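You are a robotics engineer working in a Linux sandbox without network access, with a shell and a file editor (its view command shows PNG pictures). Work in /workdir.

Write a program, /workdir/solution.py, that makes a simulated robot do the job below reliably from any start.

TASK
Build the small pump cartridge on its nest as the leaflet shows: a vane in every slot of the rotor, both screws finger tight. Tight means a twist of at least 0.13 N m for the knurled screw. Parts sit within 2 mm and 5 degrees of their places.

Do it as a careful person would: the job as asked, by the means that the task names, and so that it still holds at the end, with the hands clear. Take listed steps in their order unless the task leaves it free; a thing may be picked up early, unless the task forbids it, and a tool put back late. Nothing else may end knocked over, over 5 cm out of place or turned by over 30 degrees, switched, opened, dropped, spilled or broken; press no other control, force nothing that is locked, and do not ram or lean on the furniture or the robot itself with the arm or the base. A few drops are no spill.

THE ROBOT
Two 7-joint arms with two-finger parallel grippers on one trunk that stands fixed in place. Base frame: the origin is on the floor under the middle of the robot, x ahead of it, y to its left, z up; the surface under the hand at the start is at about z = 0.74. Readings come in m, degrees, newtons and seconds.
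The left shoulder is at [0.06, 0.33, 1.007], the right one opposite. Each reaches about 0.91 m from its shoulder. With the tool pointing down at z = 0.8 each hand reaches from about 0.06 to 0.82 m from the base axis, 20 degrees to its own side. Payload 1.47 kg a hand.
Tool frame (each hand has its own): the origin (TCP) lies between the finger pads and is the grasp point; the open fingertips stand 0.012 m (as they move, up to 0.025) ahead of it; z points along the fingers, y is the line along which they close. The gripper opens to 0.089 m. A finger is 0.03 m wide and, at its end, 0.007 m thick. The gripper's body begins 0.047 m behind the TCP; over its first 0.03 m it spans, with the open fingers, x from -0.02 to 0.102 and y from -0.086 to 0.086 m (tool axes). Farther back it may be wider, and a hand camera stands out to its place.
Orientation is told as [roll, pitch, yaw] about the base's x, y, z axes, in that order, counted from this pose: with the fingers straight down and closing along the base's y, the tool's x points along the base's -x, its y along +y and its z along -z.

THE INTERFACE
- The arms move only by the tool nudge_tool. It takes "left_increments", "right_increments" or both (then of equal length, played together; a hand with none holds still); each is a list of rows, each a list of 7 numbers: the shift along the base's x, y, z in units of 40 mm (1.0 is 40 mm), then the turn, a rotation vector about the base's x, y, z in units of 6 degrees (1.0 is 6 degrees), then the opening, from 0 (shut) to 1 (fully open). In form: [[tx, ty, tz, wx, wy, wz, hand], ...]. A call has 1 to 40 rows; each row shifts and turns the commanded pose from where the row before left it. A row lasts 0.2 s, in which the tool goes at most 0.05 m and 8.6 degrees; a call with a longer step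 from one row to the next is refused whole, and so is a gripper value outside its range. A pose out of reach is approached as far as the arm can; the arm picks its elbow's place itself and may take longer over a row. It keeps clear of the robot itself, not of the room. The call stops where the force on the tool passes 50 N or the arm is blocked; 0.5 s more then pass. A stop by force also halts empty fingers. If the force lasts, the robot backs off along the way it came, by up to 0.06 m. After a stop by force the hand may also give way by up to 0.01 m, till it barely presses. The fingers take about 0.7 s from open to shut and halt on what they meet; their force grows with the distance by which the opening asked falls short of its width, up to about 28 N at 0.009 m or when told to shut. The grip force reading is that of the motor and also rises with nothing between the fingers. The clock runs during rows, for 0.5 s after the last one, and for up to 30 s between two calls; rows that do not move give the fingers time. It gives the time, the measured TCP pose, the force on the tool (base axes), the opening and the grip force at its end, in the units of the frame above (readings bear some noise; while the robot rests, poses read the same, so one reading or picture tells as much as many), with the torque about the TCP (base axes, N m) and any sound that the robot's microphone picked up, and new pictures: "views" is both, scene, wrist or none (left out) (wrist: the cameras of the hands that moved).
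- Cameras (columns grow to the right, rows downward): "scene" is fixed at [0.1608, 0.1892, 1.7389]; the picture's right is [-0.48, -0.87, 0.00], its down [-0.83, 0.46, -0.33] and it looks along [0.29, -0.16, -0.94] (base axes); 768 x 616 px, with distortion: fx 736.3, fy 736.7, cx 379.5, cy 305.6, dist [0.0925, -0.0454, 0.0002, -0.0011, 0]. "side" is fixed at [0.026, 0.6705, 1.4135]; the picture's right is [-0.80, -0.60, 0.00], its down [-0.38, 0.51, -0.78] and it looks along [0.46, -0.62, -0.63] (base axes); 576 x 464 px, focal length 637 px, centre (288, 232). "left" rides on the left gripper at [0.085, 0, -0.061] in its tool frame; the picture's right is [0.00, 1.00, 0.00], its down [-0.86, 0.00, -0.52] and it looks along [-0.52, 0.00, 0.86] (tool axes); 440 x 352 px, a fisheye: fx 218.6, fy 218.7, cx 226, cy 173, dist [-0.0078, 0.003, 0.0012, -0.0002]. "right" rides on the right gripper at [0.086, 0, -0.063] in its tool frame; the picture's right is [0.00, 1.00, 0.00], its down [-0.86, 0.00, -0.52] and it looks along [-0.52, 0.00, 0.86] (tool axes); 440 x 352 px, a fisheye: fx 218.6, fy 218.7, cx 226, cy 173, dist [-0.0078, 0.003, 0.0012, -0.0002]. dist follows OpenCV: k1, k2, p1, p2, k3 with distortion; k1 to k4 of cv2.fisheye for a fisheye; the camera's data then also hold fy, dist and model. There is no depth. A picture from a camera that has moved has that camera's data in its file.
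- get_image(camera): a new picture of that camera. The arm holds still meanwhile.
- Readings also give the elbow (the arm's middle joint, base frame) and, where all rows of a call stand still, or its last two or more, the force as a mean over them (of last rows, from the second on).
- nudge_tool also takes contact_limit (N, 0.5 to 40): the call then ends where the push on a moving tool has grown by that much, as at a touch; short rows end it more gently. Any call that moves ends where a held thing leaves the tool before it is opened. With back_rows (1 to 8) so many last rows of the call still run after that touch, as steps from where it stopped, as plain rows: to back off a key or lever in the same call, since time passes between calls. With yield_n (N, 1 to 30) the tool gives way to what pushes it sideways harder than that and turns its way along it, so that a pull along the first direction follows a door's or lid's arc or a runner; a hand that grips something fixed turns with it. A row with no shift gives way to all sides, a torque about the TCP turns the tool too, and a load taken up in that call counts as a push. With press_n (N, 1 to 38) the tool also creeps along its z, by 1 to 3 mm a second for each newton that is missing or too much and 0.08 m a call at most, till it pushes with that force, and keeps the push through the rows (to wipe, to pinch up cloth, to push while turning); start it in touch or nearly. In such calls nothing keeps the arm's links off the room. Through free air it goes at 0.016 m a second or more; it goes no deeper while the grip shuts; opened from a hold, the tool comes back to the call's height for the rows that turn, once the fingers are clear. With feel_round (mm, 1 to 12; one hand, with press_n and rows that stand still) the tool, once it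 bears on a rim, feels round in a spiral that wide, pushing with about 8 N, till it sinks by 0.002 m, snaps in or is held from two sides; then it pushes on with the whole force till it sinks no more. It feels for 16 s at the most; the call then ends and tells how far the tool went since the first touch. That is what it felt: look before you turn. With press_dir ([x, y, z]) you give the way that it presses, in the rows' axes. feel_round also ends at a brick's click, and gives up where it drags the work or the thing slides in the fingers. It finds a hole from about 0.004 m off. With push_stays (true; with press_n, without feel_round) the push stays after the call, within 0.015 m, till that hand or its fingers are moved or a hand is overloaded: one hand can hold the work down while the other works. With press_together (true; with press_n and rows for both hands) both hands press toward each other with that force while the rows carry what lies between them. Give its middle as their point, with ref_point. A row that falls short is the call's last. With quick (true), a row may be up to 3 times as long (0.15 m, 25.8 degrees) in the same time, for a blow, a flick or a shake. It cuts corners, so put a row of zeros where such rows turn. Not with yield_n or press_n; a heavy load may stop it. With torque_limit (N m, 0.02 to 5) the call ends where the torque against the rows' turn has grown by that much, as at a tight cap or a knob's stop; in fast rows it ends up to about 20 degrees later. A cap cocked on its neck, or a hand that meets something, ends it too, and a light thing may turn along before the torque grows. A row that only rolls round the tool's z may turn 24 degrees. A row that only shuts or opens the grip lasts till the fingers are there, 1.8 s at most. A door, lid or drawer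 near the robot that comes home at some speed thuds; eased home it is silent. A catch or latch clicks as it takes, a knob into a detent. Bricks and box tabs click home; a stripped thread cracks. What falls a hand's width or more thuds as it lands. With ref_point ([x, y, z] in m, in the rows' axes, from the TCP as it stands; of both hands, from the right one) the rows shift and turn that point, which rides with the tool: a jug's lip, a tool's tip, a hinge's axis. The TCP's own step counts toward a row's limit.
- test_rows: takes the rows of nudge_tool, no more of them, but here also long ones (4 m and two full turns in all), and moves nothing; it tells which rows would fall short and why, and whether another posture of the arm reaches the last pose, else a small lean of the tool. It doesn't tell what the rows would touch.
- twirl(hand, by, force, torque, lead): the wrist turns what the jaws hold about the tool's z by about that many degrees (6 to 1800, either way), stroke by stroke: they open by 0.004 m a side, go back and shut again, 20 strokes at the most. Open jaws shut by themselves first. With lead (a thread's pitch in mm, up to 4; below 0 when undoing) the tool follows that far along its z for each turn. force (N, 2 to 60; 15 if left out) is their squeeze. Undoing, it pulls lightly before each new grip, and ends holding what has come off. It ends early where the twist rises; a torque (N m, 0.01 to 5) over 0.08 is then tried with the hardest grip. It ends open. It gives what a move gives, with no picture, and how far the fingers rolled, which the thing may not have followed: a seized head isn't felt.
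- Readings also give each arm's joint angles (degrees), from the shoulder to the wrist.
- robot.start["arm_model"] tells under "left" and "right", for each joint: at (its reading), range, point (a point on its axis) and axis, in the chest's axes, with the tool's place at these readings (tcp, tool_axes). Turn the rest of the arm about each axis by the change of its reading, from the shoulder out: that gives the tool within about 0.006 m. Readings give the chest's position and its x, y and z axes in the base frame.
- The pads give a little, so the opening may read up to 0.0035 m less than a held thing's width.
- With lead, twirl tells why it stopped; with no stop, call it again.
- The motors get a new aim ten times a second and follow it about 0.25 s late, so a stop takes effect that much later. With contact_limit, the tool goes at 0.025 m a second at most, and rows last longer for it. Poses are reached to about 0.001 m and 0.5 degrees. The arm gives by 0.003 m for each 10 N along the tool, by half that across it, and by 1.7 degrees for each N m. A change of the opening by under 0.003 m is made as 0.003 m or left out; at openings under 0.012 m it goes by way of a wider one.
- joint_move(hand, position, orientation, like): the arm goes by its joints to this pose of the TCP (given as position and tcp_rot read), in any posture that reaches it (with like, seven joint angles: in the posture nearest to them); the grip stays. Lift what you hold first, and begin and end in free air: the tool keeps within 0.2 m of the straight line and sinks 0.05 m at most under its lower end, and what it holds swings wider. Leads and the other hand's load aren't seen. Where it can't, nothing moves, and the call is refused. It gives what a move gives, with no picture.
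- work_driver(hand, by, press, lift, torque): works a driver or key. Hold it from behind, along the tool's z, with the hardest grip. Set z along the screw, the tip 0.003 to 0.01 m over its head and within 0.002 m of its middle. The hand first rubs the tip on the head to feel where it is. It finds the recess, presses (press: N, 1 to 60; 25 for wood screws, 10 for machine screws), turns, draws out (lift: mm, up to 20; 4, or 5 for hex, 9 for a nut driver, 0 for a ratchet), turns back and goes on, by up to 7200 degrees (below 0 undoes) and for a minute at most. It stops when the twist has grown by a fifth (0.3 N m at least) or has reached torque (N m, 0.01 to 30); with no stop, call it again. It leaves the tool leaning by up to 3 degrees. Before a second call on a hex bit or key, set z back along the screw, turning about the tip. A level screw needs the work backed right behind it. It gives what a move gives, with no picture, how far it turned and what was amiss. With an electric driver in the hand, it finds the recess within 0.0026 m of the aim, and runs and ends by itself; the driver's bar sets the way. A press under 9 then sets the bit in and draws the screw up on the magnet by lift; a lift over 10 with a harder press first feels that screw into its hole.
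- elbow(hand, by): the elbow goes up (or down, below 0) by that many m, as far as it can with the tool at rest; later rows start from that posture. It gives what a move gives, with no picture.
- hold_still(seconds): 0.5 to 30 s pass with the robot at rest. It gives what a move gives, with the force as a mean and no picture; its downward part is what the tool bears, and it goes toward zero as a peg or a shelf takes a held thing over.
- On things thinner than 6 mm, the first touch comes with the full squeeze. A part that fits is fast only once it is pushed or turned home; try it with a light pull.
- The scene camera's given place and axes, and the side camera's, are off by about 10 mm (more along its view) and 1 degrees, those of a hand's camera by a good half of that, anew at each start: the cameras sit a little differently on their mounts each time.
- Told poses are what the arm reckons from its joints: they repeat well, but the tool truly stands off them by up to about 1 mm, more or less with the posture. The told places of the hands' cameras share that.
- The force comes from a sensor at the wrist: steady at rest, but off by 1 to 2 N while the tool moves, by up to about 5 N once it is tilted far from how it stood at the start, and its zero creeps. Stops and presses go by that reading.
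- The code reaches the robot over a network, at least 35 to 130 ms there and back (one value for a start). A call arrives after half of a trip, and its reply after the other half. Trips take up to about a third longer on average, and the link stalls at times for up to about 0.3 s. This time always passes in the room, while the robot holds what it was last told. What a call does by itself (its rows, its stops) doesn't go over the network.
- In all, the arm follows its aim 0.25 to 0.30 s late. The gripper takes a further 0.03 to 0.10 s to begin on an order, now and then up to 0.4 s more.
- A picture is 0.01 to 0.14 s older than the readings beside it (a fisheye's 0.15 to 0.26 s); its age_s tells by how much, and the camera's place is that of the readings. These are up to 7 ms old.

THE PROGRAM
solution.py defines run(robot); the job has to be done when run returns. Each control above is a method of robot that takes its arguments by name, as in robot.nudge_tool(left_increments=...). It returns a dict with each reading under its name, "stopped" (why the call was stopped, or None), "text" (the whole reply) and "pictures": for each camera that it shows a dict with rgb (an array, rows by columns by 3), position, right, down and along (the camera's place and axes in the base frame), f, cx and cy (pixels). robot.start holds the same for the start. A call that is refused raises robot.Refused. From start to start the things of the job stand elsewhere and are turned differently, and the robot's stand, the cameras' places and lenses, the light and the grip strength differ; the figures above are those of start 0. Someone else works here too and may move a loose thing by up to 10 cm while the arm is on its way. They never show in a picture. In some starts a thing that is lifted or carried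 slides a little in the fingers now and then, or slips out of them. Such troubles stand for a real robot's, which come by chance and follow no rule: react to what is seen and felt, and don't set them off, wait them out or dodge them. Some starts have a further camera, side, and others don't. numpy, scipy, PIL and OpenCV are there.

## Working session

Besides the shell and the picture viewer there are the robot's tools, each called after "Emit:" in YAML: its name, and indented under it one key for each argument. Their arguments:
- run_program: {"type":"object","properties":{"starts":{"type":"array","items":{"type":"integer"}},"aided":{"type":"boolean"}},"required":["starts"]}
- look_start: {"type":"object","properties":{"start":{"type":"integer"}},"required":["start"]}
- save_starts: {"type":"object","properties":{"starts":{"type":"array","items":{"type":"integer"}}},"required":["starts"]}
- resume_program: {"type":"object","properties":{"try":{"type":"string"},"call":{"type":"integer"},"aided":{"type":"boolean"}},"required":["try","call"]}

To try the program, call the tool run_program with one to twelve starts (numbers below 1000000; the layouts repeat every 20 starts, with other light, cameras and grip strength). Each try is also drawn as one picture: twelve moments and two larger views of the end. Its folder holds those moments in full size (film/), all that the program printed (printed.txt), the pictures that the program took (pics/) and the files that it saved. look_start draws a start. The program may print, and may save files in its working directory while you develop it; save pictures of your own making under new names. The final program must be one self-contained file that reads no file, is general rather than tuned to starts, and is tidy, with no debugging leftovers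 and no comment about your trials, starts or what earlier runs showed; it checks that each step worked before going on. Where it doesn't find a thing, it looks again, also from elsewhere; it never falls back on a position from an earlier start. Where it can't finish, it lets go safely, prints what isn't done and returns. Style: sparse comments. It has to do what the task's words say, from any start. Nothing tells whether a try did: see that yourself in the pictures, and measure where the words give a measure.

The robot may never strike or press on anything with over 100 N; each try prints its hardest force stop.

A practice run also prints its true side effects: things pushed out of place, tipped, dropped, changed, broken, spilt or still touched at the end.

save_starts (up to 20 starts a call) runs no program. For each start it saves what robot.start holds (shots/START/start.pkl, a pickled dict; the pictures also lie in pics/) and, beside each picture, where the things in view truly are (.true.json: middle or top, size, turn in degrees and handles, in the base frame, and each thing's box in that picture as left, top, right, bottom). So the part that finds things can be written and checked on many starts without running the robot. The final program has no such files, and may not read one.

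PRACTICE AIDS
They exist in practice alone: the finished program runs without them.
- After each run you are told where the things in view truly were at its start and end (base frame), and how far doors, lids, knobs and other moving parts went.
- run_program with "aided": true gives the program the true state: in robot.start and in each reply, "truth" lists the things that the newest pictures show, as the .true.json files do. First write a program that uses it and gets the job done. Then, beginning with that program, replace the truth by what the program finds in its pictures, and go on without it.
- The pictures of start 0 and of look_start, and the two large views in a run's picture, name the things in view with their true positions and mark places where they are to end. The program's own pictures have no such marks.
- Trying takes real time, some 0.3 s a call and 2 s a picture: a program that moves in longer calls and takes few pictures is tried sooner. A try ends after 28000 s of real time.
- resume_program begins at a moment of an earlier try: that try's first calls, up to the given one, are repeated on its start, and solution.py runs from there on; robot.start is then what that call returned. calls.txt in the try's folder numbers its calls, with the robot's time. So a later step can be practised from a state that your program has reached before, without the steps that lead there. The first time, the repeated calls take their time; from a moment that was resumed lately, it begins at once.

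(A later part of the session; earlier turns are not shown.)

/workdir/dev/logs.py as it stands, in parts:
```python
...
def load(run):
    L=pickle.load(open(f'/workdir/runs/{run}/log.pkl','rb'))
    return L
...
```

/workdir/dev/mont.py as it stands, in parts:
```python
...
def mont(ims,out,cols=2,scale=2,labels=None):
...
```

```bash
cd /workdir; sed -n 1,330p src/e_cell.py
```

```text
# ---------------------------------------------------------------- the cell

TRAYS = {"vane tray": ((38, 88), 13), "pin tray": ((78, 25), 23)}
BENCH_CENTRE, BENCH_REACH = (570, 70), (280, 500)
LEVEL = (0.05, 0.02, 0.02)


def near_yaw(pose, like, period):
    return flat(*pose[:3, 3], yaw_of(like) + wrap(yaw_of(pose) - yaw_of(like), period))


class Cell:
    def __init__(self, robot):
        self.robot = robot
        self.arms = [Arm(robot, "left"), Arm(robot, "right")]
        self.large = [Thing(name) for name in ("nest", "plate", "ring", "rotor", "cover", "vane tray", "pin tray")]
        self.nest, self.plate, self.ring, self.rotor, self.cover, self.vane_tray, self.pin_tray = self.large
        self.vanes = [Thing("vane", pocket, self.vane_tray) for pocket in VANE_POCKETS]
        self.dowels = [Thing("dowel", pocket, self.pin_tray) for pocket in DOWEL_POCKETS]
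        self.screws = [Thing("screw", pocket, self.pin_tray) for pocket in SCREW_POCKETS]
        self.things = self.large + self.vanes + self.dowels + self.screws
        self.active, self.inspected, self.fitted, self.origin, self.area = None, [], [], None, None

    # ------------------------------------------------------------ getting about

    def posts(self, *without):
        return np.array([post for thing in self.things if thing not in without and not thing.lost
                         and thing.parent not in self.arms for post in thing.posts()])

    def park(self, arm):
        arm.swing(flat(arm.shoulder[0] + 190, arm.shoulder[1] + arm.sign * 290, 1000, 180))
        if arm is self.active:
            self.active = None

    def use(self, arm):
        if self.active not in (None, arm):
            self.park(self.active)
        self.active = arm
        if arm.nest is not None:
            self.nest.put(arm.nest)

    def nearest(self, pose, enough=40):
        """Takes the arm that reaches a pose the better; if both do it well enough, the one at work."""
        self.use(max(self.arms, key=lambda arm: min(arm.slack(pose), enough) + (arm is self.active)))
        return self.active

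    def travel(self, arm, goal, opening=None):
        if not arm.load and (arm.twisted() or arm.aim[2, 3] > HIGH + 50):
            arm.swing(goal)
        for _ in range(2):
            if self.cross(arm, goal, opening):
                return
            log("STOP short", arm.miss(goal), arm.joints)
            arm.swing(goal)
        raise Trouble(f"the {arm.side} hand did not get where it was sent")

    def cross(self, arm, goal, opening):
        """Up, across clear of everything, and down."""
        points = hand_points(*sorted((arm.width, opening or arm.width)))[::3]
        if arm.load:
            points = np.vstack([points, apply(arm.load.local, arm.load.kind.hull[::3])])
        posts, pose, height = self.posts(), arm.aim, min(arm.aim[2, 3], goal[2, 3])
        for row in np.array(arm.rows_to([goal], 12)):
            pose = frame(pose[:3, 3] + 40 * row[:3], turn(6 * row[3:6]) @ pose[:3, :3])
            at = apply(pose, points)
            beside, above = gaps(at, posts)
            lowest = min(above[beside < 22].min(initial=1e3), at[:, 2].min() - TABLE - 26)
            height = max(height, pose[2, 3] + (18 if arm.load else 10) - lowest)
        first, last = (shifted(p, UP * max(0, height - p[2, 3])) for p in (arm.aim, goal))
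        rows = arm.rows_to([first, last, goal], 25 if arm.load else 40)
        if opening:
            for row in rows[len(arm.rows_to([first], 40)):]:
                row[6] = opening / OPEN
            arm.opening = opening
        stopped = arm.send(rows + arm.still(3))
        if not stopped and max(arm.miss(goal)) > 2:
            stopped = arm.go(goal, speed=20, rest=3)
        return not stopped and max(arm.miss(goal)) < 2.5

    # ------------------------------------------------------------ looking

    def survey(self):
        view = View(self.robot.get_image(camera="scene")["pictures"]["scene"])
        options = [search_blue(view, *TRAYS[thing.name], BENCH_CENTRE, BENCH_REACH) if thing.name in TRAYS
                   else search(view, thing.kind.shape, BENCH_CENTRE, BENCH_REACH, 1.6, count=4) for thing in self.large]
        best = max((choice for choice in itertools.product(*options)
                    if all(apart(a[1], b[1]) > 45 for a, b in itertools.combinations(choice, 2))),
                   key=lambda choice: sum(score for score, _ in choice))
        for thing, (_, pose) in zip(self.large, best):
            thing.put(pose)
        self.orient_pin_tray(view)
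        log([(t.name, round(s, 2), t.pose[:2, 3].round().tolist(), round(yaw_of(t.pose))) for t, (s, p) in zip(self.large, best)])

    def orient_pin_tray(self, view):
        """The end with the black screw heads is the darker one."""
        def brightness(pose):
            heads = np.vstack([apply(pose @ pocket, arc(4, 70, 8)[:, :3]) for pocket in SCREW_POCKETS])
            return view.sample(view.project(heads)[None]).max(2).mean()
        log("pin tray ends", brightness(self.pin_tray.pose), brightness(self.pin_tray.pose @ flat(yaw=180)))
        self.pin_tray.put(min((self.pin_tray.pose @ flat(yaw=yaw) for yaw in (0, 180)), key=brightness))

    def calibrate(self, arm):
        """Finds how the hand's camera sits on its mount, and the nest, from looks all round it."""
        self.use(arm)
        nest = self.nest.pose
        views, seen = [], []
        for winding, height, back, aside in ((180, 160, 30, 0), (270, 120, 0, 50), (330, 140, 0, -40), (225, 110, 0, -50),
                                             (130, 110, 10, 50), (80, 120, 60, 0), (35, 130, 0, 0)):
            heading = arm.heading(nest)
            spot = flat(*nest[:2, 3], TABLE + height, heading) @ flat(-back, aside)
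            while arm.slack(spot) < 25:
                spot = shifted(spot, -polar(5, heading))
            spot = flat(*spot[:3, 3], arm.heading(spot) + arm.sign * winding)
            if arm.aim[2, 3] > HIGH + 50:
                arm.swing(spot)
            arm.go(spot, rest=3)
            view = arm.look()
            _, guess = max((search(view, NEST, nest[:2, 3], 50, 1.4, TABLE + dz, yaw_of(nest) + np.arange(-8, 9, 2))[0]
                            for dz in range(-28, 29, 4)), key=lambda f: f[0])
            pose, share = fit(view, NEST, guess, (5, 5, 5, 1, 1, 2))
            if share > 0.45:
                views.append(view)
                seen.append(pose)
        if len(views) < 4:
            raise Trouble(f"the {arm.side} camera does not find the nest")
        nest = flat(*np.mean([pose[:2, 3] for pose in seen], 0), TABLE, yaw_of(seen[0]))

        def locate(x, k):
            wobble = twist(x[9 + 6 * k:15 + 6 * k]) if len(x) > 9 else np.eye(4)
            return inverse(views[k].hand @ wobble @ arm.mount @ twist(x[:6])) @ nest @ flat(x[6], x[7], 0, x[8])

        def misfit(x):
            return np.concatenate([0.02 * x[:6]] + [untwist(inverse(locate(x, k)) @ inverse(view.pose) @ pose)
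                                                    for k, (view, pose) in enumerate(zip(views, seen))])

        start = np.r_[least_squares(misfit, np.zeros(9), loss="soft_l1").x, np.zeros(6 * len(views))]
        x, share = refine([(view, NEST, lambda x, k=k: locate(x, k)) for k, view in enumerate(views)],
                          [30] * 3 + [3] * 3 + [30, 30, 10] + ([0.5] * 3 + [0.12] * 3) * len(views), (3, 2, 1.5, 1.5), start)
        arm.mount = arm.mount @ twist(x[:6])
        arm.nest = nest @ flat(x[6], x[7], 0, x[8])
        correction = arm.nest[:3, 3] - self.nest.pose[:3, 3]
        for thing in self.large:
            thing.put(shifted(thing.pose, correction))
        self.nest.put(arm.nest)
        self.area = np.sort([thing.pose[:2, 3] for thing in self.large], 0)[[0, -1]]
        log("mount", x[:6], "nest", untwist(self.nest.pose)[[0, 1, 5]], round(share, 2), x[9:].reshape(-1, 6).std(0))

    def measure(self, view, thing, leeway=1.0, turning=2.0):
        """Corrects the pose of a thing that is about where it is thought to be."""
        radii = (2, 1.5, 1.5) if leeway < 1 else (3, 2, 1.5, 1.5) if leeway < 2 else (4, 3, 2, 1.5, 1.5)
        pose, share = fit(view, thing.kind.shape, thing.pose, (leeway, leeway, *LEVEL, turning), radii)
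        log("measure", thing.name, round(share, 2), untwist(inverse(thing.pose) @ pose)[[0, 1, 5]], untwist(inverse(self.nest.pose) @ pose)[[0, 1, 5]] if thing in self.fitted else "")
        if share > 0.45:
            thing.put(near_yaw(shifted(pose, UP * (thing.pose[2, 3] - pose[2, 3])), pose, 360), thing.parent)
        return share > 0.45

    def locate(self, view, thing, reach, centre=None):
        """Finds a large thing that stands on the bench."""
        centre, shape = thing.pose[:2, 3] if centre is None else centre, thing.kind.shape
        guesses = (search_blue(view, *TRAYS[thing.name], centre, reach, count=1) if thing.name in TRAYS
                   else search(view, shape, centre, reach, 1.0 if reach < 60 else 1.3, count=3))
        fits = [fit(view, shape, guess, (3, 3, *LEVEL, 3)) for _, guess in guesses
                if all(apart(guess, other.pose) > 30 for other in self.large if other is not thing)]
        pose, share = max(fits, key=lambda f: f[1], default=(thing.pose, 0))
        pose = near_yaw(shifted(pose, UP * (TABLE - pose[2, 3])), thing.pose, shape.period)
        log("locate", thing.name, [round(g[0], 2) for g in guesses], [round(f[1], 2) for f in fits], untwist(inverse(thing.pose) @ pose)[[0, 1, 5]])
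        if share > 0.5:
            thing.put(pose)
        return share > 0.5

    def overlook(self, pose, winding=180, height=140, beyond=45):
        """A look from above with a hand's camera."""
        arm = self.nearest(pose)
        heading = arm.heading(pose)
        spot = flat(*pose[:2, 3], TABLE + height, heading + arm.sign * winding) @ flat(beyond)
        while arm.slack(spot) < 20:
            spot = shifted(spot, -polar(5, heading))
        self.travel(arm, spot, OPEN)
        return arm.look()

    def inspect(self, thing):
        """Looks for a large thing round its last place, from several sides if need be."""
        for winding in (180, 90, 270):
            if self.locate(self.overlook(thing.pose, winding), thing, 130):
                self.inspected.append(thing)
                return
        raise Lost(f"the {thing.name} is not to be seen")

    def on_bench(self, part):
        return part in self.large and part.pose[2, 3] < TABLE + 1 and lean_of(part.pose) < 1

    def spot(self, view, part):
        """A last look at a part before it is gripped."""
        if self.on_bench(part):
            return self.locate(view, part, 40)
        if part.parent:
            found = self.measure(view, part.parent, 3, 3)
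            self.measure(view, part, 0.7 if found else 0.01)
            return found
        view.posts = self.posts(part)
        pose, score = fit_loose([view], part.kind.outline, part.pose, (1.5, 1.5, 0.02, 0.02, 0.02, 3))
        log("spot", round(score, 2), untwist(pose @ inverse(part.pose))[5].round(1), apply(pose, part.kind.outline.middle) - apply(part.pose, part.kind.outline.middle))
        if score > 0.45:
            part.put(pose)
        return True

    def in_hand(self, view, part):
        if part not in self.large:
            return
        local = inverse(view.pose) @ view.hand @ flat(*part.local[:3, 3] + UP * part.kind.height / 2)
        rest = flat(z=-part.kind.height / 2) @ frame(rotation=part.local[:3, :3])
        sights = [(view, part.kind.shape, lambda x: local @ twist(x) @ rest)]
        x, share = max((refine(sights, (0.04, 1, 4, 0.3, 2, 3), (4, 3, 2, 1.5, 1.5), (0, 0, -drop, 0, 0, 0))
                        for drop in (0, 3, 6, 9, 12)), key=lambda f: f[1])
        if share > 0.4:
            part.local = inverse(view.hand) @ view.pose @ local @ twist(x) @ rest
        log("held", part.name, round(share, 2), x, "y", part.local[1, 3].round(2))

    # ------------------------------------------------------------ handling

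    def seats(self, part):
        """The free places for a part."""
        yaw = yaw_of(self.plate.local)
        if part is self.plate:
            return [Seat(self.nest, flat(0, 0, PLATE_TOP - 21.1, half), 45) for half in (0, 180)]
        if part is self.ring:
            return [Seat(self.nest, flat(0, 0, PLATE_TOP, yaw + half), 44) for half in (0, 180)]
        if part is self.cover:
            return [Seat(self.nest, flat(0, 0, RING_TOP, yaw + half), 20) for half in (0, 180)]
        if part is self.rotor:
            return [Seat(self.nest, flat(0, 0, PLATE_TOP, slot), 24, TABLE + RING_TOP) for slot in range(0, 360, 36)]
        if part.name == "vane":
            seats = [Seat(self.rotor, flat(*polar(VANE_CIRCLE, slot), slot + half), 24, TABLE + RING_TOP)
                     for slot in range(0, 360, 36) for half in (0, 180)]
        else:
            host, angles, z, entry = ((self.plate, DOWEL_ANGLES, 12.1, 9) if part.name == "dowel"
                                      else (self.cover, SCREW_ANGLES, -24, 36))
            seats = [Seat(host, flat(*polar(HOLE_CIRCLE, angle)[:2], z, spin), entry)
                     for angle in angles for spin in range(0, 360, 30)]
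        return [seat for seat in seats
                if all(apart(seat.pose, other.pose) > 6 for other in self.fitted if other.name == part.name)]

    def pockets(self, part):
        """The free pockets for a part in its tray."""
        tray, places = {"vane": (self.vane_tray, VANE_POCKETS), "dowel": (self.pin_tray, DOWEL_POCKETS),
                        "screw": (self.pin_tray, SCREW_POCKETS)}.get(part.name, (None, []))
        return [Seat(tray, place, tray.kind.height - 5) for place in places
                if all(apart(other.local, place) > 6 for other in self.things if other.parent is tray and other is not part)]

    def grid(self, step, margin):
        """Places all over the part of the bench where the things were set out."""
        spans = (self.area + np.outer((-1, 1), margin)).T
        return block(*spans, (TABLE, TABLE), [int(np.ptp(span) / step) + 2 for span in spans] + [1])

    def spots(self, part, count=4):
        """Roomy places on the bench, near a part and well within reach."""
        arm = max(self.arms, key=lambda arm: arm.slack(flat(*part.pose[:3, 3])))
        places = np.array([place for place in self.grid(45, (-25, 70)) if arm.slack(flat(*place + UP * 120)) > 35
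                           and np.hypot(*(place - arm.shoulder)[:2]) > 330])
        room = gaps(places, self.posts(part))[0].min(1)
        merit = np.minimum(room, 130) - 0.15 * np.hypot(*(places - part.pose[:3, 3]).T[:2])
        return arm, [places[k] for k in np.argsort(-merit) if room[k] > sum(part.kind.bodies[0][2:5]) + 35][:count]

    def stands(self, part):
        return [Seat(None, flat(*place, yaw), 0) for place in self.spots(part)[1] for yaw in range(0, 360, 30)]

    def berths(self, part):
        """Places for a part as it lies, turned so that the hand has room to upend it."""
        arm, places = self.spots(part, 12)
        points, seats = hand_points(10, 40), []
        for place, side in itertools.product(places, (90, -90)):
            way = arm.heading(flat(*place)) + side
            hand = low_hand(place + UP * 4, polar(1, way), 10)
            if arm.reaches(hand) and self.room(apply(hand, points), self.posts(part)) > 10:
                seats += [Seat(None, resting(part.kind, turn(UP * (way + half - bearing(part.pose[:3, 2])))
                                             @ part.pose[:3, :3], *place[:2], TABLE), 0)
                          for half in ((0,) if part.name == "screw" else (0, 180))]
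        return seats[:8]

    def ways(self, part):
        """Grasps and the places that they can serve: first its seat, then steps on the way there."""
        lean = lean_of(part.pose)
        if self.on_bench(part) or part not in self.large and lean < 10:
            yield upright_grasps(part), self.seats(part)
        if part in self.large:
            yield upright_grasps(part), self.stands(part)
        elif not part.parent:
            if abs(lean - 88) < 10:
                yield upending_grasps(part), self.stands(part) if part.name == "vane" else self.seats(part)
            yield lifting_grasps(part), self.berths(part)

    def room(self, points, posts):
        """The clearance of a hand from things, and from the leaflet that leans behind them."""
        return min(clearance(points, posts), self.area[1, 0] + 90 - (points[:, 0] - 0.45 * (points[:, 2] - TABLE)).max())

    def plan(self, part):
        """The best arm, grasp and seat for a part."""
        posts, shapes = self.posts(part), functools.cache(hand_points)
        for grasps, seats in self.ways(part):
            best = (math.inf, None)
            for grasp in sorted(grasps, key=lambda grasp: grasp.cost):
                if grasp.cost > best[0] - 3:
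                    break
                pick, points = grasp.part @ grasp.hand, shapes(grasp.width, grasp.opening)
                arms = [arm for arm in self.arms if arm.reaches(pick) and arm.reaches(shifted(pick, UP * 80), 4)]
                room = self.room(apply(pick, points), posts) if arms else 0
                if room < 1:
                    continue
                cost = grasp.cost + 40 / room + sum(8 for miss in part.misses if np.abs(miss - pick).max() < 2)
                for seat in seats:
                    place = seat.pose @ grasp.hand
                    place = shifted(place, UP * max(0, seat.floor + 2 - lowest_finger(place, grasp.width)))
                    able = [arm for arm in arms if arm.reaches(place) and arm.reaches(shifted(place, UP * 60), 4)]
                    if not able or cost > best[0]:
                        continue
                    space = self.room(apply(place, points), posts)
                    for arm in able if space > 1 else ():
                        total = (cost + 20 / space + 60 / min(arm.slack(pick), arm.slack(place))
                                 + 2 * (arm is not self.active) + abs(arm.winding(pick) - arm.winding(place)) / 120)
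                        if seat.host is self.rotor:
                            total += self.slot_span(seat.pose)[1] - RING_BORE[1]
                        if total < best[0]:
                            best = (total, (arm, grasp, seat))
                            log_note = (arm.side, round(float(total), 1), 'w', grasp.width, 'lean', round(lean_of(pick)), round(lean_of(place)), 'room', round(float(room), 1), round(float(space), 1), 'wind', round(arm.winding(pick)), round(arm.winding(place)), seat.host and seat.host.name, seat.pose[:2, 3].round().tolist())
            if best[1]:
                log("plan", part.name, log_note)
                return best[1]
        raise Stuck(f"no hand can bring the {part.name} to its place")
```

```bash
cd /workdir; sed -n 330,660p src/e_cell.py
```

```text
        raise Stuck(f"no hand can bring the {part.name} to its place")

    def slot_span(self, pose):
        """From the rotor's middle through a vane's place: the direction, and how far it is to the ring."""
        way = polar(1, bearing(pose[:3, 3] - self.rotor.pose[:3, 3]))
        bore = inverse(self.ring.pose @ flat(yaw=135))
        start, step = apply(bore, self.rotor.pose[:3, 3])[:2] / RING_BORE, (bore[:3, :3] @ way)[:2] / RING_BORE
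        return way, max(np.roots([step @ step, 2 * start @ step, start @ start - 1]).real)

    def pick(self, part):
        kind = part.kind
        if part.parent and part.parent not in self.inspected:
            self.inspect(part.parent)
        for _ in range(4):
            arm, grasp, seat = self.plan(part)
            self.use(arm)
            part.put(grasp.part, part.parent)
            goal = part.pose @ grasp.hand
            way = part.pose[:3, 2] if part in self.large else UP
            depth = (part.hull @ way).max() - apply(goal, (0, 0, -fingertip(grasp.width))) @ way
            depth = max(depth, part.hull[:, 2].max() - lowest_finger(goal, grasp.width))
            self.travel(arm, shifted(goal, way * (depth + 25)), grasp.opening)
            if not self.spot(arm.look(), part):
                self.inspect(part.parent or part)
                continue
            change = untwist(inverse(grasp.part) @ part.pose)
            if np.linalg.norm(change[:3]) < 6 and np.linalg.norm(change[3:]) < 6:
                break
        else:
            raise Lost(f"the {part.name} is not where it was seen")
        goal = part.pose @ grasp.hand
        part.misses.append(goal)
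        over = shifted(goal, way * (depth + 5))
        arm.go(over, speed=15, rest=1)
        if grasp.opening - grasp.width < 8:
            arm.settle(over, 0.5)
        on_floor = lowest_finger(goal, grasp.width) < part.hull[:, 2].min() + 1
        if not arm.push(shifted(goal, -UP * 2 * on_floor), 1.5 if on_floor else 3, 4):
            if arm.pose[2, 3] > goal[2, 3] + (1.8 if on_floor else 2.5):
                raise Lost(f"the fingers met something at the {part.name}")
            if on_floor:
                log("floor", arm.pose[2, 3] - goal[2, 3], arm.force)
                arm.go(shifted(arm.pose, UP * 0.5), speed=2)
                goal = shifted(goal, UP * (arm.aim[2, 3] - goal[2, 3]))
        arm.grip(0, 2)
        log("grip", round(arm.width, 1), arm.force, untwist(inverse(goal) @ arm.pose))
        if not max(grasp.width - 3.5, 2) < arm.width < grasp.width + 2:
            arm.grip(grasp.opening)
            raise Lost(f"the {part.name} is not in the fingers")
        part.misses.pop()
        self.origin = Seat(part.parent, part.local, part.parent.kind.height - 5 if part.parent else 0)
        part.local, part.parent = twist(untwist(inverse(arm.pose) @ goal) * (1, 0, 1, 0, 1, 0)) @ inverse(grasp.hand), arm
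        arm.load, arm.grasped, arm.gape = part, arm.width, grasp.opening
        arm.rise(self.origin.entry + 12, 6, 2)
        if part in self.large:
            self.in_hand(arm.look(), part)
        return arm, seat

    def mouth(self, view, part, seat):
        """Where a part has to be aimed, going by a fresh look at what takes it."""
        if seat.host not in (None, self.nest):
            self.measure(view, seat.host)
        pose = seat.pose
        if seat.floor > TABLE:
            self.measure(view, self.ring)
            if part is self.rotor:
                return flat(*self.ring.pose[:2, 3], pose[2, 3], yaw_of(pose))
            way, span = self.slot_span(pose)
            return shifted(pose, way * (min((SLOT_ROOT + span) / 2, VANE_CIRCLE + 0.8) - VANE_CIRCLE))
        return pose

    def gauge(self, arm, part, seat):
        """Touches the flat beside a hole, to learn how far the part hangs out of the fingers."""
        beside = shifted(seat.pose, UP * seat.entry + 0.3 * (seat.host.pose - seat.pose)[:3, 3] * (1, 1, 0))
        arm.go(shifted(beside, UP * 14) @ inverse(part.local), speed=10)
        arm.push(shifted(beside, -UP * 4) @ inverse(part.local), 1.5, 4)
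        log("gauge", part.pose[2, 3] - beside[2, 3])
        part.put(shifted(part.pose, UP * (beside[2, 3] - 0.3 - part.pose[2, 3])), arm)
        arm.rise(6)

    def insert(self, arm, part, seat):
        """Brings a held part into its seat, as deep as the fingers can go."""
        def hand(pose, height):
            return shifted(pose, UP * height) @ inverse(part.local)

        self.travel(arm, hand(seat.pose, seat.entry + 14))
        for attempt in range(4):
            view = arm.look()
            self.in_hand(view, part)
            mouth = self.mouth(view, part, seat)
            if seat.host is self.plate:
                self.gauge(arm, part, seat)
            depth = max(seat.floor + 1 - lowest_finger(hand(mouth, 0), arm.width), 0)
            end = hand(mouth, depth or 3)[2, 3]
            leeway = 12 if part.name == "screw" or seat.host in (None, self.pin_tray) else 2.5
            over = hand(mouth, seat.entry + 2)
            if arm.push(over, 3, 4):
                arm.settle(over)
            log("over", untwist(inverse(mouth) @ part.pose)[[0, 1, 2, 5]], arm.force)
            if part is self.rotor and arm.push(hand(mouth, seat.entry - 2), 1, 9):
                mouth = seat.pose
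            if arm.push(hand(mouth, max(seat.entry - 5, depth or 3)), 1, 9):
                arm.lower(end, 2, 8)
            log("down", attempt, untwist(inverse(mouth) @ part.pose)[[0, 1, 2, 5]], arm.force)
            if attempt and arm.pose[2, 3] > end + leeway:
                arm.feel(2 + attempt)
                log("felt", untwist(inverse(mouth) @ part.pose)[[0, 1, 2, 5]], arm.force)
            if arm.pose[2, 3] < end + leeway:
                break
            arm.rise(hand(mouth, seat.entry + 14)[2, 3] - arm.pose[2, 3], 6, 0)
            arm.go(hand(seat.pose, seat.entry + 14), speed=6, rest=3)
        else:
            raise Stuck(f"the {part.name} does not go in")
        if seat.host is self.rotor:
            self.root_vane(arm, part)
        elif seat.host is self.nest and part is not self.rotor and not attempt:
            arm.settle(hand(seat.pose, part.pose[2, 3] - seat.pose[2, 3]))
        if not depth:
            arm.lower(hand(mouth, -2)[2, 3], 1.5, 5)
        log("seated", untwist(inverse(seat.pose) @ part.pose)[[0, 1, 2, 5]], arm.force)

    def root_vane(self, arm, vane):
        """Turns the rotor true by the vane, and slides the vane to the root of its slot."""
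        middle = flat(*self.rotor.pose[:2, 3])
        way = self.slot_span(vane.pose)[0]
        error = wrap(bearing(way) - yaw_of(self.nest.pose), 36)
        if abs(error) > 1.5:
            steps = [middle @ flat(yaw=-error * share) @ inverse(middle) for share in (0.25, 0.5, 0.75, 1)]
            arm.go(*[step @ arm.aim for step in steps], speed=1.5, contact_limit=8)
            self.rotor.put(middle @ flat(yaw=-wrap(yaw_of(self.rotor.local), 36)) @ inverse(middle) @ self.rotor.pose, self.nest)
            log("turned", error, arm.force)
            way = self.slot_span(vane.pose)[0]
        if self.slot_span(vane.pose)[1] > VANE_CIRCLE + 7:
            log("root from", apart(vane.pose, self.rotor.pose), "camera outside" if arm.pose[:3, 0] @ way < 0 else "camera inside")
            arm.go(shifted(arm.aim, -5 * way), speed=0.7, contact_limit=3)
            log("root at", apart(vane.pose, self.rotor.pose), arm.force @ way)

    def tamp(self, arm):
        """Presses on the rotor with the fingers shut, and tells whether all under them is flush with it."""
        arm.grip(0)
        arm.lower(arm.pose[2, 3] - lowest_finger(arm.pose, 0) + TABLE + RING_TOP - 2, 1.5, 10)
        return lowest_finger(arm.pose, 0) < TABLE + RING_TOP + 2

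    def release(self, arm, part, seat):
        arm.load = None
        arm.grip(arm.gape, 2)
        part.local, part.parent = seat.local, seat.host
        depth = part.hull[:, 2].max() - lowest_finger(arm.pose, arm.width)
        if seat.floor > TABLE:
            depth = part.kind.height - part.kind.tip
            arm.grip(0)
            if arm.width > 2:
                log("stuck", arm.width)
                arm.grip(arm.gape)
                arm.rise(depth + 8)
                if not self.tamp(arm):
                    raise Lost(f"the {part.name} sticks out")
            arm.opening = arm.gape
        arm.rise(depth + 25, 10, 3)

    def verify(self, arm, part):
        if part.name in ("vane", "screw"):
            return
        view, seat = arm.look(), part.pose
        if part is self.rotor:
            part.put(search(view, ROTOR, seat[:2, 3], 1, 0.7, seat[2, 3], yaw_of(seat) + np.arange(-18, 18, 2))[0][1], self.nest)
        if not self.measure(view, part) and part in self.large or apart(part.pose, seat) > 2.5:
            raise Lost(f"the {part.name} does not sit right")
        if part.name == "dowel":
            self.measure(view, self.plate)

    def advance(self, part):
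        """Takes a part to its seat, or a step on the way there."""
        arm, seat = self.pick(part)
        try:
            self.insert(arm, part, seat)
        except Stuck as trouble:
            log("TROUBLE", trouble)
            seat = self.origin
            self.insert(arm, part, seat)
        self.release(arm, part, seat)
        if seat.host is None:
            part.lost = True
        elif seat is not self.origin:
            self.fitted.append(part)
            self.verify(arm, part)
        log("truth", told_truth(self.robot, part.pose))

    def lose(self, part):
        """Lets go of what may be left in the fingers, and backs off."""
        arm = self.active
        if arm.load:
            arm.load = None
            arm.grip(arm.gape, 8)
        part.put(part.pose)
        part.lost = True
        if part in self.fitted:
            self.fitted.remove(part)

    def build(self, part):
        for _ in range(12):
            try:
                if part.lost:
                    self.hunt(part)
                if part not in self.fitted:
                    self.advance(part)
                if part in self.fitted:
                    return
            except Lost as trouble:
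                log("TROUBLE", trouble)
                self.lose(part)
        raise Stuck(f"the {part.name} could not be fitted")

    def build_all(self, parts):
        """Fits parts of a kind; one that cannot be got at waits until the others are out of the way."""
        waiting, failures = [part for part in parts if part not in self.fitted], 0
        while waiting:
            part = waiting.pop(0)
            try:
                self.build(part)
                failures = 0
            except Stuck as trouble:
                log("TROUBLE postponed", trouble)
                waiting.append(part)
                failures += 1
                if failures >= len(waiting) or self.active.load:
                    raise

    def tighten(self, screw):
        """Runs a screw down until it is tight; the height of its head tells that it has gone all the way."""
        arm = self.nearest(shifted(screw.pose, UP * 100), 25)

        def hand(tip):
            return flat(*screw.pose[:2, 3], TABLE + tip + fingertip(0), arm.heading(screw.pose) + 180)

        def twirl(by):
            self.travel(arm, hand(SCREW_TOP + 16), screw.kind.opening)
            if not arm.push(hand(SCREW_TOP - 8.5), 3, 4):
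                raise Trouble("the fingers met something at a screw")
            stopped = arm.twirl(by, TIGHT)
            log("twirl", arm.reply["fingers rolled"], stopped)
            arm.grip(screw.kind.opening)
            arm.rise(22, 10)
            return stopped or ""

        for _ in range(3):
            tight = any("torque asked" in twirl(1080) for _ in range(4))
            self.travel(arm, hand(SCREW_TOP + 14), 0.001)
            arm.go(hand(SCREW_TOP - 5), speed=1, contact_limit=3)
            head = arm.pose[2, 3] - fingertip(0) - TABLE
            log("head top", head)
            arm.rise(12)
            if tight and abs(head - SCREW_TOP) < 1.5:
                return
            if tight:
                twirl(-540)
        raise Trouble("a screw does not get tight")

    # ------------------------------------------------------------ parts that have fallen

    def recognise(self, views, part, centre, reach):
        """The poses that a part may have near a place, each with its score and its seat if it is in one."""
        kind, shape, posts = part.kind, part.kind.outline, self.posts()
        for view in views:
            view.posts = posts
        stack = Stack(views, centre[:2, 3], reach, 1.5 if part in self.large else 1.0)
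        heights = ground(stack.grid.reshape(-1, 3), posts).reshape(stack.grid.shape[:2]).round(1)
        level, leaning = RESTS.get(part.name, DISC_RESTS)
        guesses = []
        for height in np.unique(heights):
            top = cv2.erode((heights == height).astype(np.uint8), np.ones((int(9 / stack.step),) * 2))
            for rest in level + leaning if top.any() else ():
                overhang = 7 if rest in level else 7 + max(shape.radius, kind.height / 2)
                allowed = cv2.dilate(top, np.ones((2 * int(overhang / stack.step) + 1,) * 2)) > 0
                period = shape.period if not any(rest) else 180 if 90 in rest else 360
                guesses += [(pose, rest in level) for pose in
                            stack.search(shape, resting(kind, turn(rest), 0, 0, height), period, allowed, 8)
                            if part in self.large or np.maximum(*gaps(apply(pose, kind.hull), posts)).min() > -3]
        found = []
        for guess, is_level in sorted(guesses, key=lambda guess: -evidence(views, shape, guess[0]))[:30]:
            if part in self.large and not is_level:
                guess = fit_loose(views, shape, guess, FREE)[0]
                guess = max((guess @ flat(yaw=spin) for spin in range(0, shape.period, 4)),
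                            key=lambda pose: evidence(views, shape, pose))
            for spread, credit in ((FREE, 0.9), (HELD, 1.0))[:1 + is_level]:
                pose, score = fit_loose(views, shape, guess, spread)
                if part in self.large or can_rest(apply(pose, kind.hull), posts):
                    found.append((credit * score, pose, None))
        seats = [] if part.name == "vane" else self.seats(part)
        for seat in self.pockets(part) + seats[::1 if part in self.large else 12]:
            if apart(seat.pose, centre) < 1.4 * reach:
                spins = range(-18, 18, 6) if part is self.rotor else (0,)
                pose, score = max((fit_loose(views, shape, seat.pose @ flat(yaw=spin), (0.7, 0.7, *LEVEL, 2))
                                   for spin in spins), key=lambda f: f[1])
                found.append((1.1 * score, pose, seat))
        return sorted(found, key=lambda f: -f[0])

    def look_for(self, part, centre, reach, windings):
        centre = flat(*np.clip(centre[:2, 3], *(self.area + ((-40, -150), (10, 150)))), TABLE)
        if self.active and self.active.winding(self.active.pose) > 180:
            windings = windings[::-1]
        found = self.recognise([self.overlook(centre, winding, 125, 10) for winding in windings], part, centre, reach)
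        log("look_for", centre[:2, 3], [(round(s, 2), (apply(p, part.kind.outline.middle) - UP * TABLE).round().tolist(), round(lean_of(p)), bool(t)) for s, p, t in found[:3]])
        return found

    def hunt(self, part):
        """Finds a part round the place where it was last, or else anywhere on the bench."""
        middle = frame(part.kind.outline.middle)
        last = part.pose @ middle
        for centre in [last] + sorted((flat(*place) for place in self.grid(200, (0, 60))), key=lambda pose: apart(pose, last)):
            found, doubts = self.look_for(part, centre, 125, (45, 135, 225, 315)), []
            for score, pose, _ in found:
                if 0.3 < score and found[0][0] < 0.6 and all(apart(pose @ middle, other) > 15 for other in doubts):
                    doubts.append(pose @ middle)
            if doubts:
                found = sorted((f for doubt in doubts[:3] for f in self.look_for(part, doubt, 30, (30, 100, 180, 260, 330))),
                               key=lambda f: -f[0])
            if found and found[0][0] > 0.42:
                _, pose, seat = found[0]
                part.put(pose, seat and seat.host)
                part.put(max(end_for_end(part), key=lambda pose: pose[2, 2]), part.parent)
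                break
        else:
            raise Stuck(f"the {part.name} is nowhere to be seen")
        part.lost = False
        if seat and seat.host not in (self.vane_tray, self.pin_tray):
            self.fitted.append(part)
        log("found", [(t["centre"], t["yaw"], t["tilt"]) for t in self.robot.last.get("truth", []) if part.name in t["name"] and np.hypot(*(1000 * np.array(t["centre"][:2]) - (part.pose @ middle)[:2, 3])) < 12])
```

```bash
cd /workdir; cat dev/harness.py; cat dev/logs.py; cat dev/cases.py; cat dev/det.py; cat dev/mont.py; cat dev/base.py; cat dev/slots.py
```

```text
# ==== dev harness
import pickle as _pk, traceback as _tb, time as _tm, base64 as _b64, zlib as _zl
class _Log:
    def __init__(s, r):
        s._r = r; s.start = r.start; s.Refused = r.Refused; s.log = [('start', {}, s._pack(r.start))]; s.last = r.start; s.states = {}
    def _pack(s, rep):
        out = dict(rep)
        out['pictures'] = {c: {**p, 'rgb': cv2.imencode('.png', np.asarray(p['rgb']))[1].tobytes()} for c, p in (rep.get('pictures') or {}).items()}
        return out
    def __getattr__(s, name):
        f = getattr(s._r, name)
        def call(**kw):
            rep = f(**kw)
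            s.last = rep
            s.log.append((name, kw, s._pack(rep)))
            if rep.get('stopped') and 'as was asked' not in rep['stopped'] and 'sank' not in rep['stopped']: log('   STOP', rep['stopped'])
            return rep
        return call
def told_truth(r, pose):
    ts = [t for t in (r.last.get('truth') or []) if np.hypot(*(1000 * np.array(t['centre'][:2]) - pose[:2, 3])) < 8]
    return [(t['name'].split()[-1], t['centre'], t['yaw'], t['tilt']) for t in ts]
class _P(_pk.Pickler):
    def persistent_id(s, o):
        if isinstance(o, _Log): return 'robot'
        if isinstance(o, Kind): return 'kind:' + o.name
        if isinstance(o, type) and o.__name__ in ('Cell', 'Arm', 'Thing', 'Seat'): return 'class:' + o.__name__
        if isinstance(o, dict) and 'text' in o: return 'reply'
    def reducer_override(s, o):
        if type(o).__name__ in ('Cell', 'Arm', 'Thing', 'Seat'): return object.__new__, (type(o),), o.__dict__
        return NotImplemented
def snapshot(cell):
    import io; f = io.BytesIO(); _P(f).dump(cell); return f.getvalue()
def restore(robot, blob):
    import io
    class U(_pk.Unpickler):
        def persistent_load(s, i):
            return robot if i == 'robot' else robot.start if i == 'reply' else KINDS[i[5:]] if i.startswith('kind:') else globals()[i[6:]]
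    return U(io.BytesIO(blob)).load()
def resumed(robot):
    c = restore(robot, _zl.decompress(_b64.b64decode(STATE)))
    for t in c.things: t.__dict__.setdefault('lost', False); t.__dict__.setdefault('misses', [])
    for a in c.arms: a.__dict__.setdefault('gape', 14); a.__dict__.setdefault('joints', np.array(robot.start.get(a.side + '_joint angles', [0] * 7), float))
    if not hasattr(c, 'area'): c.area = AREA
    return c
_lines = []; _robot = None
def log(*a):
    import io; f = io.StringIO(); print(f'{(len(_robot.log) - 1 + globals().get("CALL0", 0)) if _robot else 0:4d}', *a, file=f); _lines.append(f.getvalue())
def _checkpoint(name):
    f = getattr(Cell, name)
    def g(self, *a, **k):
        _robot.states[len(_robot.log) - 1 + globals().get("CALL0", 0)] = snapshot(self); log('#', name, *[getattr(x, 'name', '') for x in a], 't', _robot.last.get('time'))
        return f(self, *a, **k)
    setattr(Cell, name, g)
for _n in ('advance', 'hunt', 'tighten'):
    if hasattr(Cell, _n): _checkpoint(_n)
_run = run
def run(robot):
    global _robot
    r = _robot = _Log(robot); t0 = _tm.time(); np.set_printoptions(suppress=True, linewidth=200, precision=2)
    try: _run(r)
    except Exception: log(_tb.format_exc()); print(_tb.format_exc()[-600:])
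    finally:
        _pk.dump(r.log, open('log.pkl', 'wb')); _pk.dump(r.states, open('states.pkl', 'wb')); open('log.txt', 'w').write(''.join(_lines))
        print(''.join(l[:110].rstrip() + '\n' for l in _lines if 'TROUBLE' in l or 'STOP' in l and 'twist' not in l)[-700:], 'real', round(_tm.time() - t0), 'cpu', round(_tm.process_time()))
from lib import *
np.set_printoptions(suppress=True, linewidth=200, precision=2)
def load(run):
    L=pickle.load(open(f'/workdir/runs/{run}/log.pkl','rb'))
    return L
def pic(rep,c):
    p=dict(rep['pictures'][c]); p['rgb']=cv2.imdecode(np.frombuffer(p['rgb'],np.uint8),1); return p
def pose_of(rep,side):
    return frame(1000*np.array(rep[side+'_position']),Rotation.from_euler('xyz',rep[side+'_tcp_rot'],degrees=True).as_matrix())
import re
def mounts(run,L):
    out={}; nests={}
    for line in open(next(f for f in (f'/workdir/runs/{run}/log.txt',f'/workdir/runs/{run}/printed.txt') if glob.glob(f))):
        m=re.match(r'\s*(\d+) mount \[(.*?)\] nest \[(.*?)\]',line)
        if m:
            side=L[int(m[1])][1]['camera']; x=np.array(m[2].split(),float)
            out[side]=inverse(pose_of(L[0][2],side))@View(pic(L[0][2],side)).told@twist(x); n=np.array(m[3].split(),float); nests[side]=flat(n[0],n[1],TABLE,n[2])
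    return out,nests
def view_at(L,i,M):
    side=L[i][1]['camera']; j=i
    while side+'_position' not in L[j][2]: j-=1
    h=pose_of(L[j][2],side); v=View(pic(L[i][2],side),h@M[side]); v.hand=h; v.side=side; v.width=1000*L[j][2][side+'_gripper_width']; v.reply=L[j][2]
    for box in hand_boxes(v.width): v.mask(apply(h,block(*box)),1)
    v.mask(apply(h,block((-40,40),(-50,50),(46,55),(2,5,2))))
    return v
def draw(v,shape,pose,scale=3,colour=(0,255,0),im=None):
    if im is None: im=cv2.resize(np.clip(v.rgb[...,::-1],0,255).astype(np.uint8),None,fx=scale,fy=scale,interpolation=cv2.INTER_CUBIC)
    e=shape.seen_from(apply(inverse(pose),v.pose[:3,3])); p=v.project(apply(pose,e[:,:3])); p=p[v.shows(p)]
    for q in (p+0.5)*scale-0.5: cv2.circle(im,(int(round(q[0])),int(round(q[1]))),1,colour,-1)
    return im
import io
def restore(blob):
    class U(pickle.Unpickler):
        def persistent_load(s, i):
            return None if i in('robot','reply') else KINDS[i[5:]] if i.startswith('kind:') else globals()[i[6:]]
    return U(io.BytesIO(blob)).load()
def states(run): return pickle.load(open(f'/workdir/runs/{run}/states.pkl','rb'))
from drops2 import *
def cases(starts=range(16,26), names=('vane',)):
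    for s in starts:
        run=f'014_start{s}'; L,ev=events(run); M,N=mounts(run,L); seen=[]
        for e in ev:
            if 'views' not in e: continue
            T={}
            for j in e['views']:
                for t in L[j][2].get('truth',[]):
                    if e['name'] in t['name']: T[tuple(np.round(t['centre'],3))]=t
            home={'vane':.757,'dowel':.771,'screw':.780}.get(e['name'],0)
            loose=[t for t in T.values() if not (t['tilt']<9 and abs(t['centre'][2]-home)<0.0015)]
            new=[t for t in loose if all(np.linalg.norm(np.array(t['centre'])-q)>0.003 for q in seen)]
            seen+=[np.array(t['centre']) for t in new]
            if e['name'] in names: yield dict(e,start=s,L=L,M=M,N=N,new=new,loose=loose,all=list(T.values()))
if __name__=='__main__':
    want=[tuple(map(int,a.split(':'))) for a in sys.argv[2:]]; ims=[];lab=[]
    for e in cases(sorted({w[0] for w in want}),('vane','dowel','screw')):
        if (e['start'],e['call']) in want:
            for j in e['views']:
                v=view_at(e['L'],j,e['M']); p=v.project(1000*np.array(e['new'][0]['centre']))
                ims.append(np.clip(cv2.getRectSubPix(v.rgb,(64,64),tuple(map(float,p)))[...,::-1]*1.3,0,255).astype(np.uint8)); lab.append(f"{e['start']}:{e['call']}")
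    mont(ims,sys.argv[1],8,3,lab)
from cases import *
import os
IMS=[];LAB=[]
def prep(c,run):
    for t in c.things: t.__dict__.setdefault('lost',t.pose[2,3]<100); t.__dict__.setdefault('misses',[])
    l=next(l for l in open(f'/workdir/runs/{run}/log.txt') if "('nest'," in l)
    c.area=np.sort(np.array([[float(u),float(v)] for u,v in re.findall(r'\[(-?[\d.]+), (-?[\d.]+)\]',l)]),0)[[0,-1]]
    return c
if __name__=='__main__':
  for e in cases(list(map(int,sys.argv[2:])),sys.argv[1].split(',')):
    t0=time.time(); c=prep(restore(states(e['run'])[e['call']]),e['run']); part=c.things[e['index']]; kind=part.kind; part.lost=True
    if c.cover not in c.fitted and c.cover.parent is not None and part is not c.cover: c.cover.lost=True
    views=[view_at(e['L'],j,e['M']) for j in e['views']]
    others=[1000*np.array(t['centre']) for t in e['loose']]; new=[1000*np.array(t['centre']) for t in e['new']]
    found=c.recognise(views,part,flat(*e['at']),125); res=[]
    for s,p,seat in found:
        m=apply(p,kind.outline.middle)
        res.append((s,min([np.linalg.norm(m-o) for o in others],default=99),min([np.linalg.norm(m-o) for o in new],default=99),lean_of(p),m,p))
    hit=next((r for r in res if r[2]<3),None); fp=next((r for r in res if r[1]>7),None) if others else None
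    f=lambda r: None if r is None else f'{r[0]:.2f} d {r[1]:.1f} lean {r[3]:.0f} z {r[4][2]-740:.1f}'
    print(e['start'],e['call'],e['name'],[(round(1000*t['centre'][2]-740),t['tilt']) for t in e['new']],'|',f(hit),'| FP',f(fp),'' if others else [f(r)+str(r[4][:2].round()) for r in res[:1]],f'{time.time()-t0:.0f}s',flush=True)
    if res:
        r=res[0]
        for v in views:
            im=draw(v,kind.outline,r[5],2); q=(v.project(r[4])+.5)*2
            IMS.append(cv2.getRectSubPix(im,(250,250),tuple(map(float,q)))); LAB.append(f"{e['start']}:{e['call']} {r[0]:.2f}")
  pickle.dump((IMS,LAB),open(f'/tmp/ims{sys.argv[2]}.pkl','wb'))
import sys,cv2,numpy as np
def mont(ims,out,cols=2,scale=2,labels=None):
    r=[]
    for i,a in enumerate(ims):
        if isinstance(a,str):
            l=a.split('/')[-1]; a=cv2.imread(a)
        else: l=''
        if labels: l=labels[i]
        a=cv2.resize(a,None,fx=scale,fy=scale,interpolation=cv2.INTER_CUBIC)
        cv2.putText(a,l,(4,16),0,0.5,(0,255,255),1)
        r.append(a)
    H=max(a.shape[0] for a in r);W=max(a.shape[1] for a in r)
    r=[np.pad(a,((0,H-a.shape[0]),(0,W-a.shape[1]),(0,0))) for a in r]
    while len(r)%cols: r.append(np.zeros_like(r[0]))
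    cv2.imwrite(out,np.vstack([np.hstack(r[i:i+cols]) for i in range(0,len(r),cols)]))
if __name__=='__main__':
    mont(sys.argv[4:],sys.argv[1],int(sys.argv[2]),float(sys.argv[3]))
import math, pickle
import numpy as np
import cv2
from scipy.spatial.transform import Rotation as Rot

R0 = np.diag([-1.0, 1.0, -1.0])

def rpy2R(rpy):
    return Rot.from_euler('xyz', rpy, degrees=True).as_matrix() @ R0

class Rig:
    def __init__(self, robot):
        self.r = robot
        self.last = robot.start
        self.p = {h: np.array(robot.start[h + '_position'], float) for h in ('left', 'right')}
        self.R = {h: rpy2R(robot.start[h + '_tcp_rot']) for h in ('left', 'right')}
        self.g = {h: min(1.0, robot.start[h + '_gripper_width'] / 0.0888) for h in ('left', 'right')}
        self.log = []
    def sync(self, h):
        self.p[h] = np.array(self.last[h + '_position'], float)
        self.R[h] = rpy2R(self.last[h + '_tcp_rot'])
    def rows(self, h, p, R, g, step=0.04, turn=8.0):
        d = np.asarray(p) - self.p[h]
        w = Rot.from_matrix(R @ self.R[h].T).as_rotvec(degrees=True)
        n = max(1, int(math.ceil(max(np.linalg.norm(d) / step, np.linalg.norm(w) / turn))))
        self.p[h] = np.array(p, float); self.R[h] = R; self.g[h] = g
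        return [list(map(float, d / n / 0.04)) + list(map(float, w / n / 6)) + [float(g)]] * n
    def go(self, h, p, rpy=None, g=None, step=0.04, still=0, **kw):
        R = self.R[h] if rpy is None else (rpy2R(rpy) if np.ndim(rpy) == 1 else rpy)
        g = self.g[h] if g is None else g
        rows = self.rows(h, p, R, g, step) + [[0, 0, 0, 0, 0, 0, float(g)]] * still
        while rows:
            self.last = self.r.nudge_tool(**{h + '_increments': rows[:40]}, **kw)
            rows = rows[40:]
            if self.last['stopped']:
                print('stopped', self.last['stopped'])
                self.sync(h)
                break
        return self.last
    def snap(self, cam, tag=''):
        r = self.r.get_image(camera=cam)
        self.log.append((tag, cam, {k: v for k, v in r.items()}))
        return r
    def save(self):
        pickle.dump(self.log, open('log.pkl', 'wb'))
from logs import *
R=[]
for run in [f'015_start{s}' for s in (3,12,16,17,18,19,20,21,22,23,24)]:
    L=load(run); M,N=mounts(run,L); S=states(run); ks=sorted(S)
    for line in open(f'../runs/{run}/log.txt'):
        m=re.match(r'\s*(\d+) measure rotor \S+ \[.*?\] \[(.*?)\]',line)
        if not m: continue
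        i=int(m[1]); c=restore(S[max(k for k in ks if k<i)])
        if c.rotor not in c.fitted: continue
        v=view_at(L,i,M); x=np.array(m[2].split(),float); rot=N[v.side]@flat(x[0],x[1],40,x[2])
        T=[1000*np.array(t['centre']) for t in v.reply.get('truth',[]) if 'vane' in t['name']]+[p.pose[:3,3]+UP*12 for p in c.fitted if p.name=='vane']
        ringp=apply(rot,arc(37,24,40)[:,:3]); px=v.project(ringp); ref=np.median(v.sample(px[None])[0].mean(1)[v.shows(px)])
        for a in range(0,360,36):
            P=rot@flat(yaw=a); p=apply(P,block((18.5,24.5),(-.4,.4),(24,24),(7,2,1))); px=v.project(p)
            if v.shows(px).mean()<1: continue
            eye=apply(inverse(P),v.pose[:3,3])-(21,0,24)
            if abs(eye[1]/eye[2])>0.1: continue
            full=any(np.linalg.norm(t-p.mean(0)+UP*12)<4 for t in T)
            b=v.sample(px[None])[0].mean(1)
            R.append((full,eye[0]/eye[2],np.median(b)/ref,b.min()/ref,np.median(b),ref))
R=np.array(R)
for full in (0,1):
  for lo,hi in ((-2,-.6),(-.6,-.2),(-.2,.2),(.2,.6),(.6,2)):
    r=R[(R[:,0]==full)&(R[:,1]>lo)&(R[:,1]<=hi)]
    if len(r): print(full,lo,hi,len(r),'med',np.percentile(r[:,2],[0,10,50,90,100]),'min',np.percentile(r[:,3],[0,10,50,90,100]),'abs',np.percentile(r[:,4],[0,50,100]))
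```

```bash
cd /workdir/dev; cat lib.py; python3 - <<'P'
import pickle
from mont import mont
for s in (16,20):
    I,Lb=pickle.load(open(f'/tmp/ims{s}.pkl','rb')); print(s,len(I),Lb[::4])
P
grep -h "# drop" ../runs/014_start*/log.txt | awk '{print $4}' | sort | uniq -c
```

```text
import glob,pickle,json,time,sys
log=lambda *a: None
exec(compile(''.join(open(f).read() for f in sorted(glob.glob('/workdir/src/[a-y]_*.py'))),'src','exec'))
from mont import mont
def truth(i):
    th={}
    for f in sorted(glob.glob(f'/workdir/shots/{i}/pics/*.true.json')):
        for t in json.load(open(f))['things']: th[(t['name'],tuple(t['centre']))]=t
    out={}
    for t in th.values(): out.setdefault(t['name'].split()[-1],[]).append(np.r_[np.array(t['centre'])*1000,t['yaw']])
    return out
16 48 ['16:88 0.46', '16:104 0.48', '16:120 0.45', '16:136 0.45', '16:154 0.58', '16:174 0.25', '17:310 0.17', '17:326 0.36', '18:322 0.62', '18:338 0.20', '19:322 0.19', '19:338 0.33']
20 64 ['20:67 0.32', '20:83 0.38', '20:99 0.19', '20:115 0.20', '20:135 0.62', '20:152 0.62', '21:328 0.38', '21:344 0.51', '22:299 0.18', '22:316 0.41', '23:303 0.20', '23:319 0.26', '24:306 0.34', '24:322 0.37', '25:338 0.52', '25:355 0.53']
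      2 cover
      4 dowel
      2 ring
     20 screw
     72 vane
```

```bash
cd /workdir/dev; python3 - <<'P'
import pickle
from mont import mont
I,Lb=pickle.load(open(f'/tmp/ims20.pkl','rb'))
mont(I[24:48],'/workdir/v/a.png',6,1,Lb[24:48])
P
```

```text
(no output)
```

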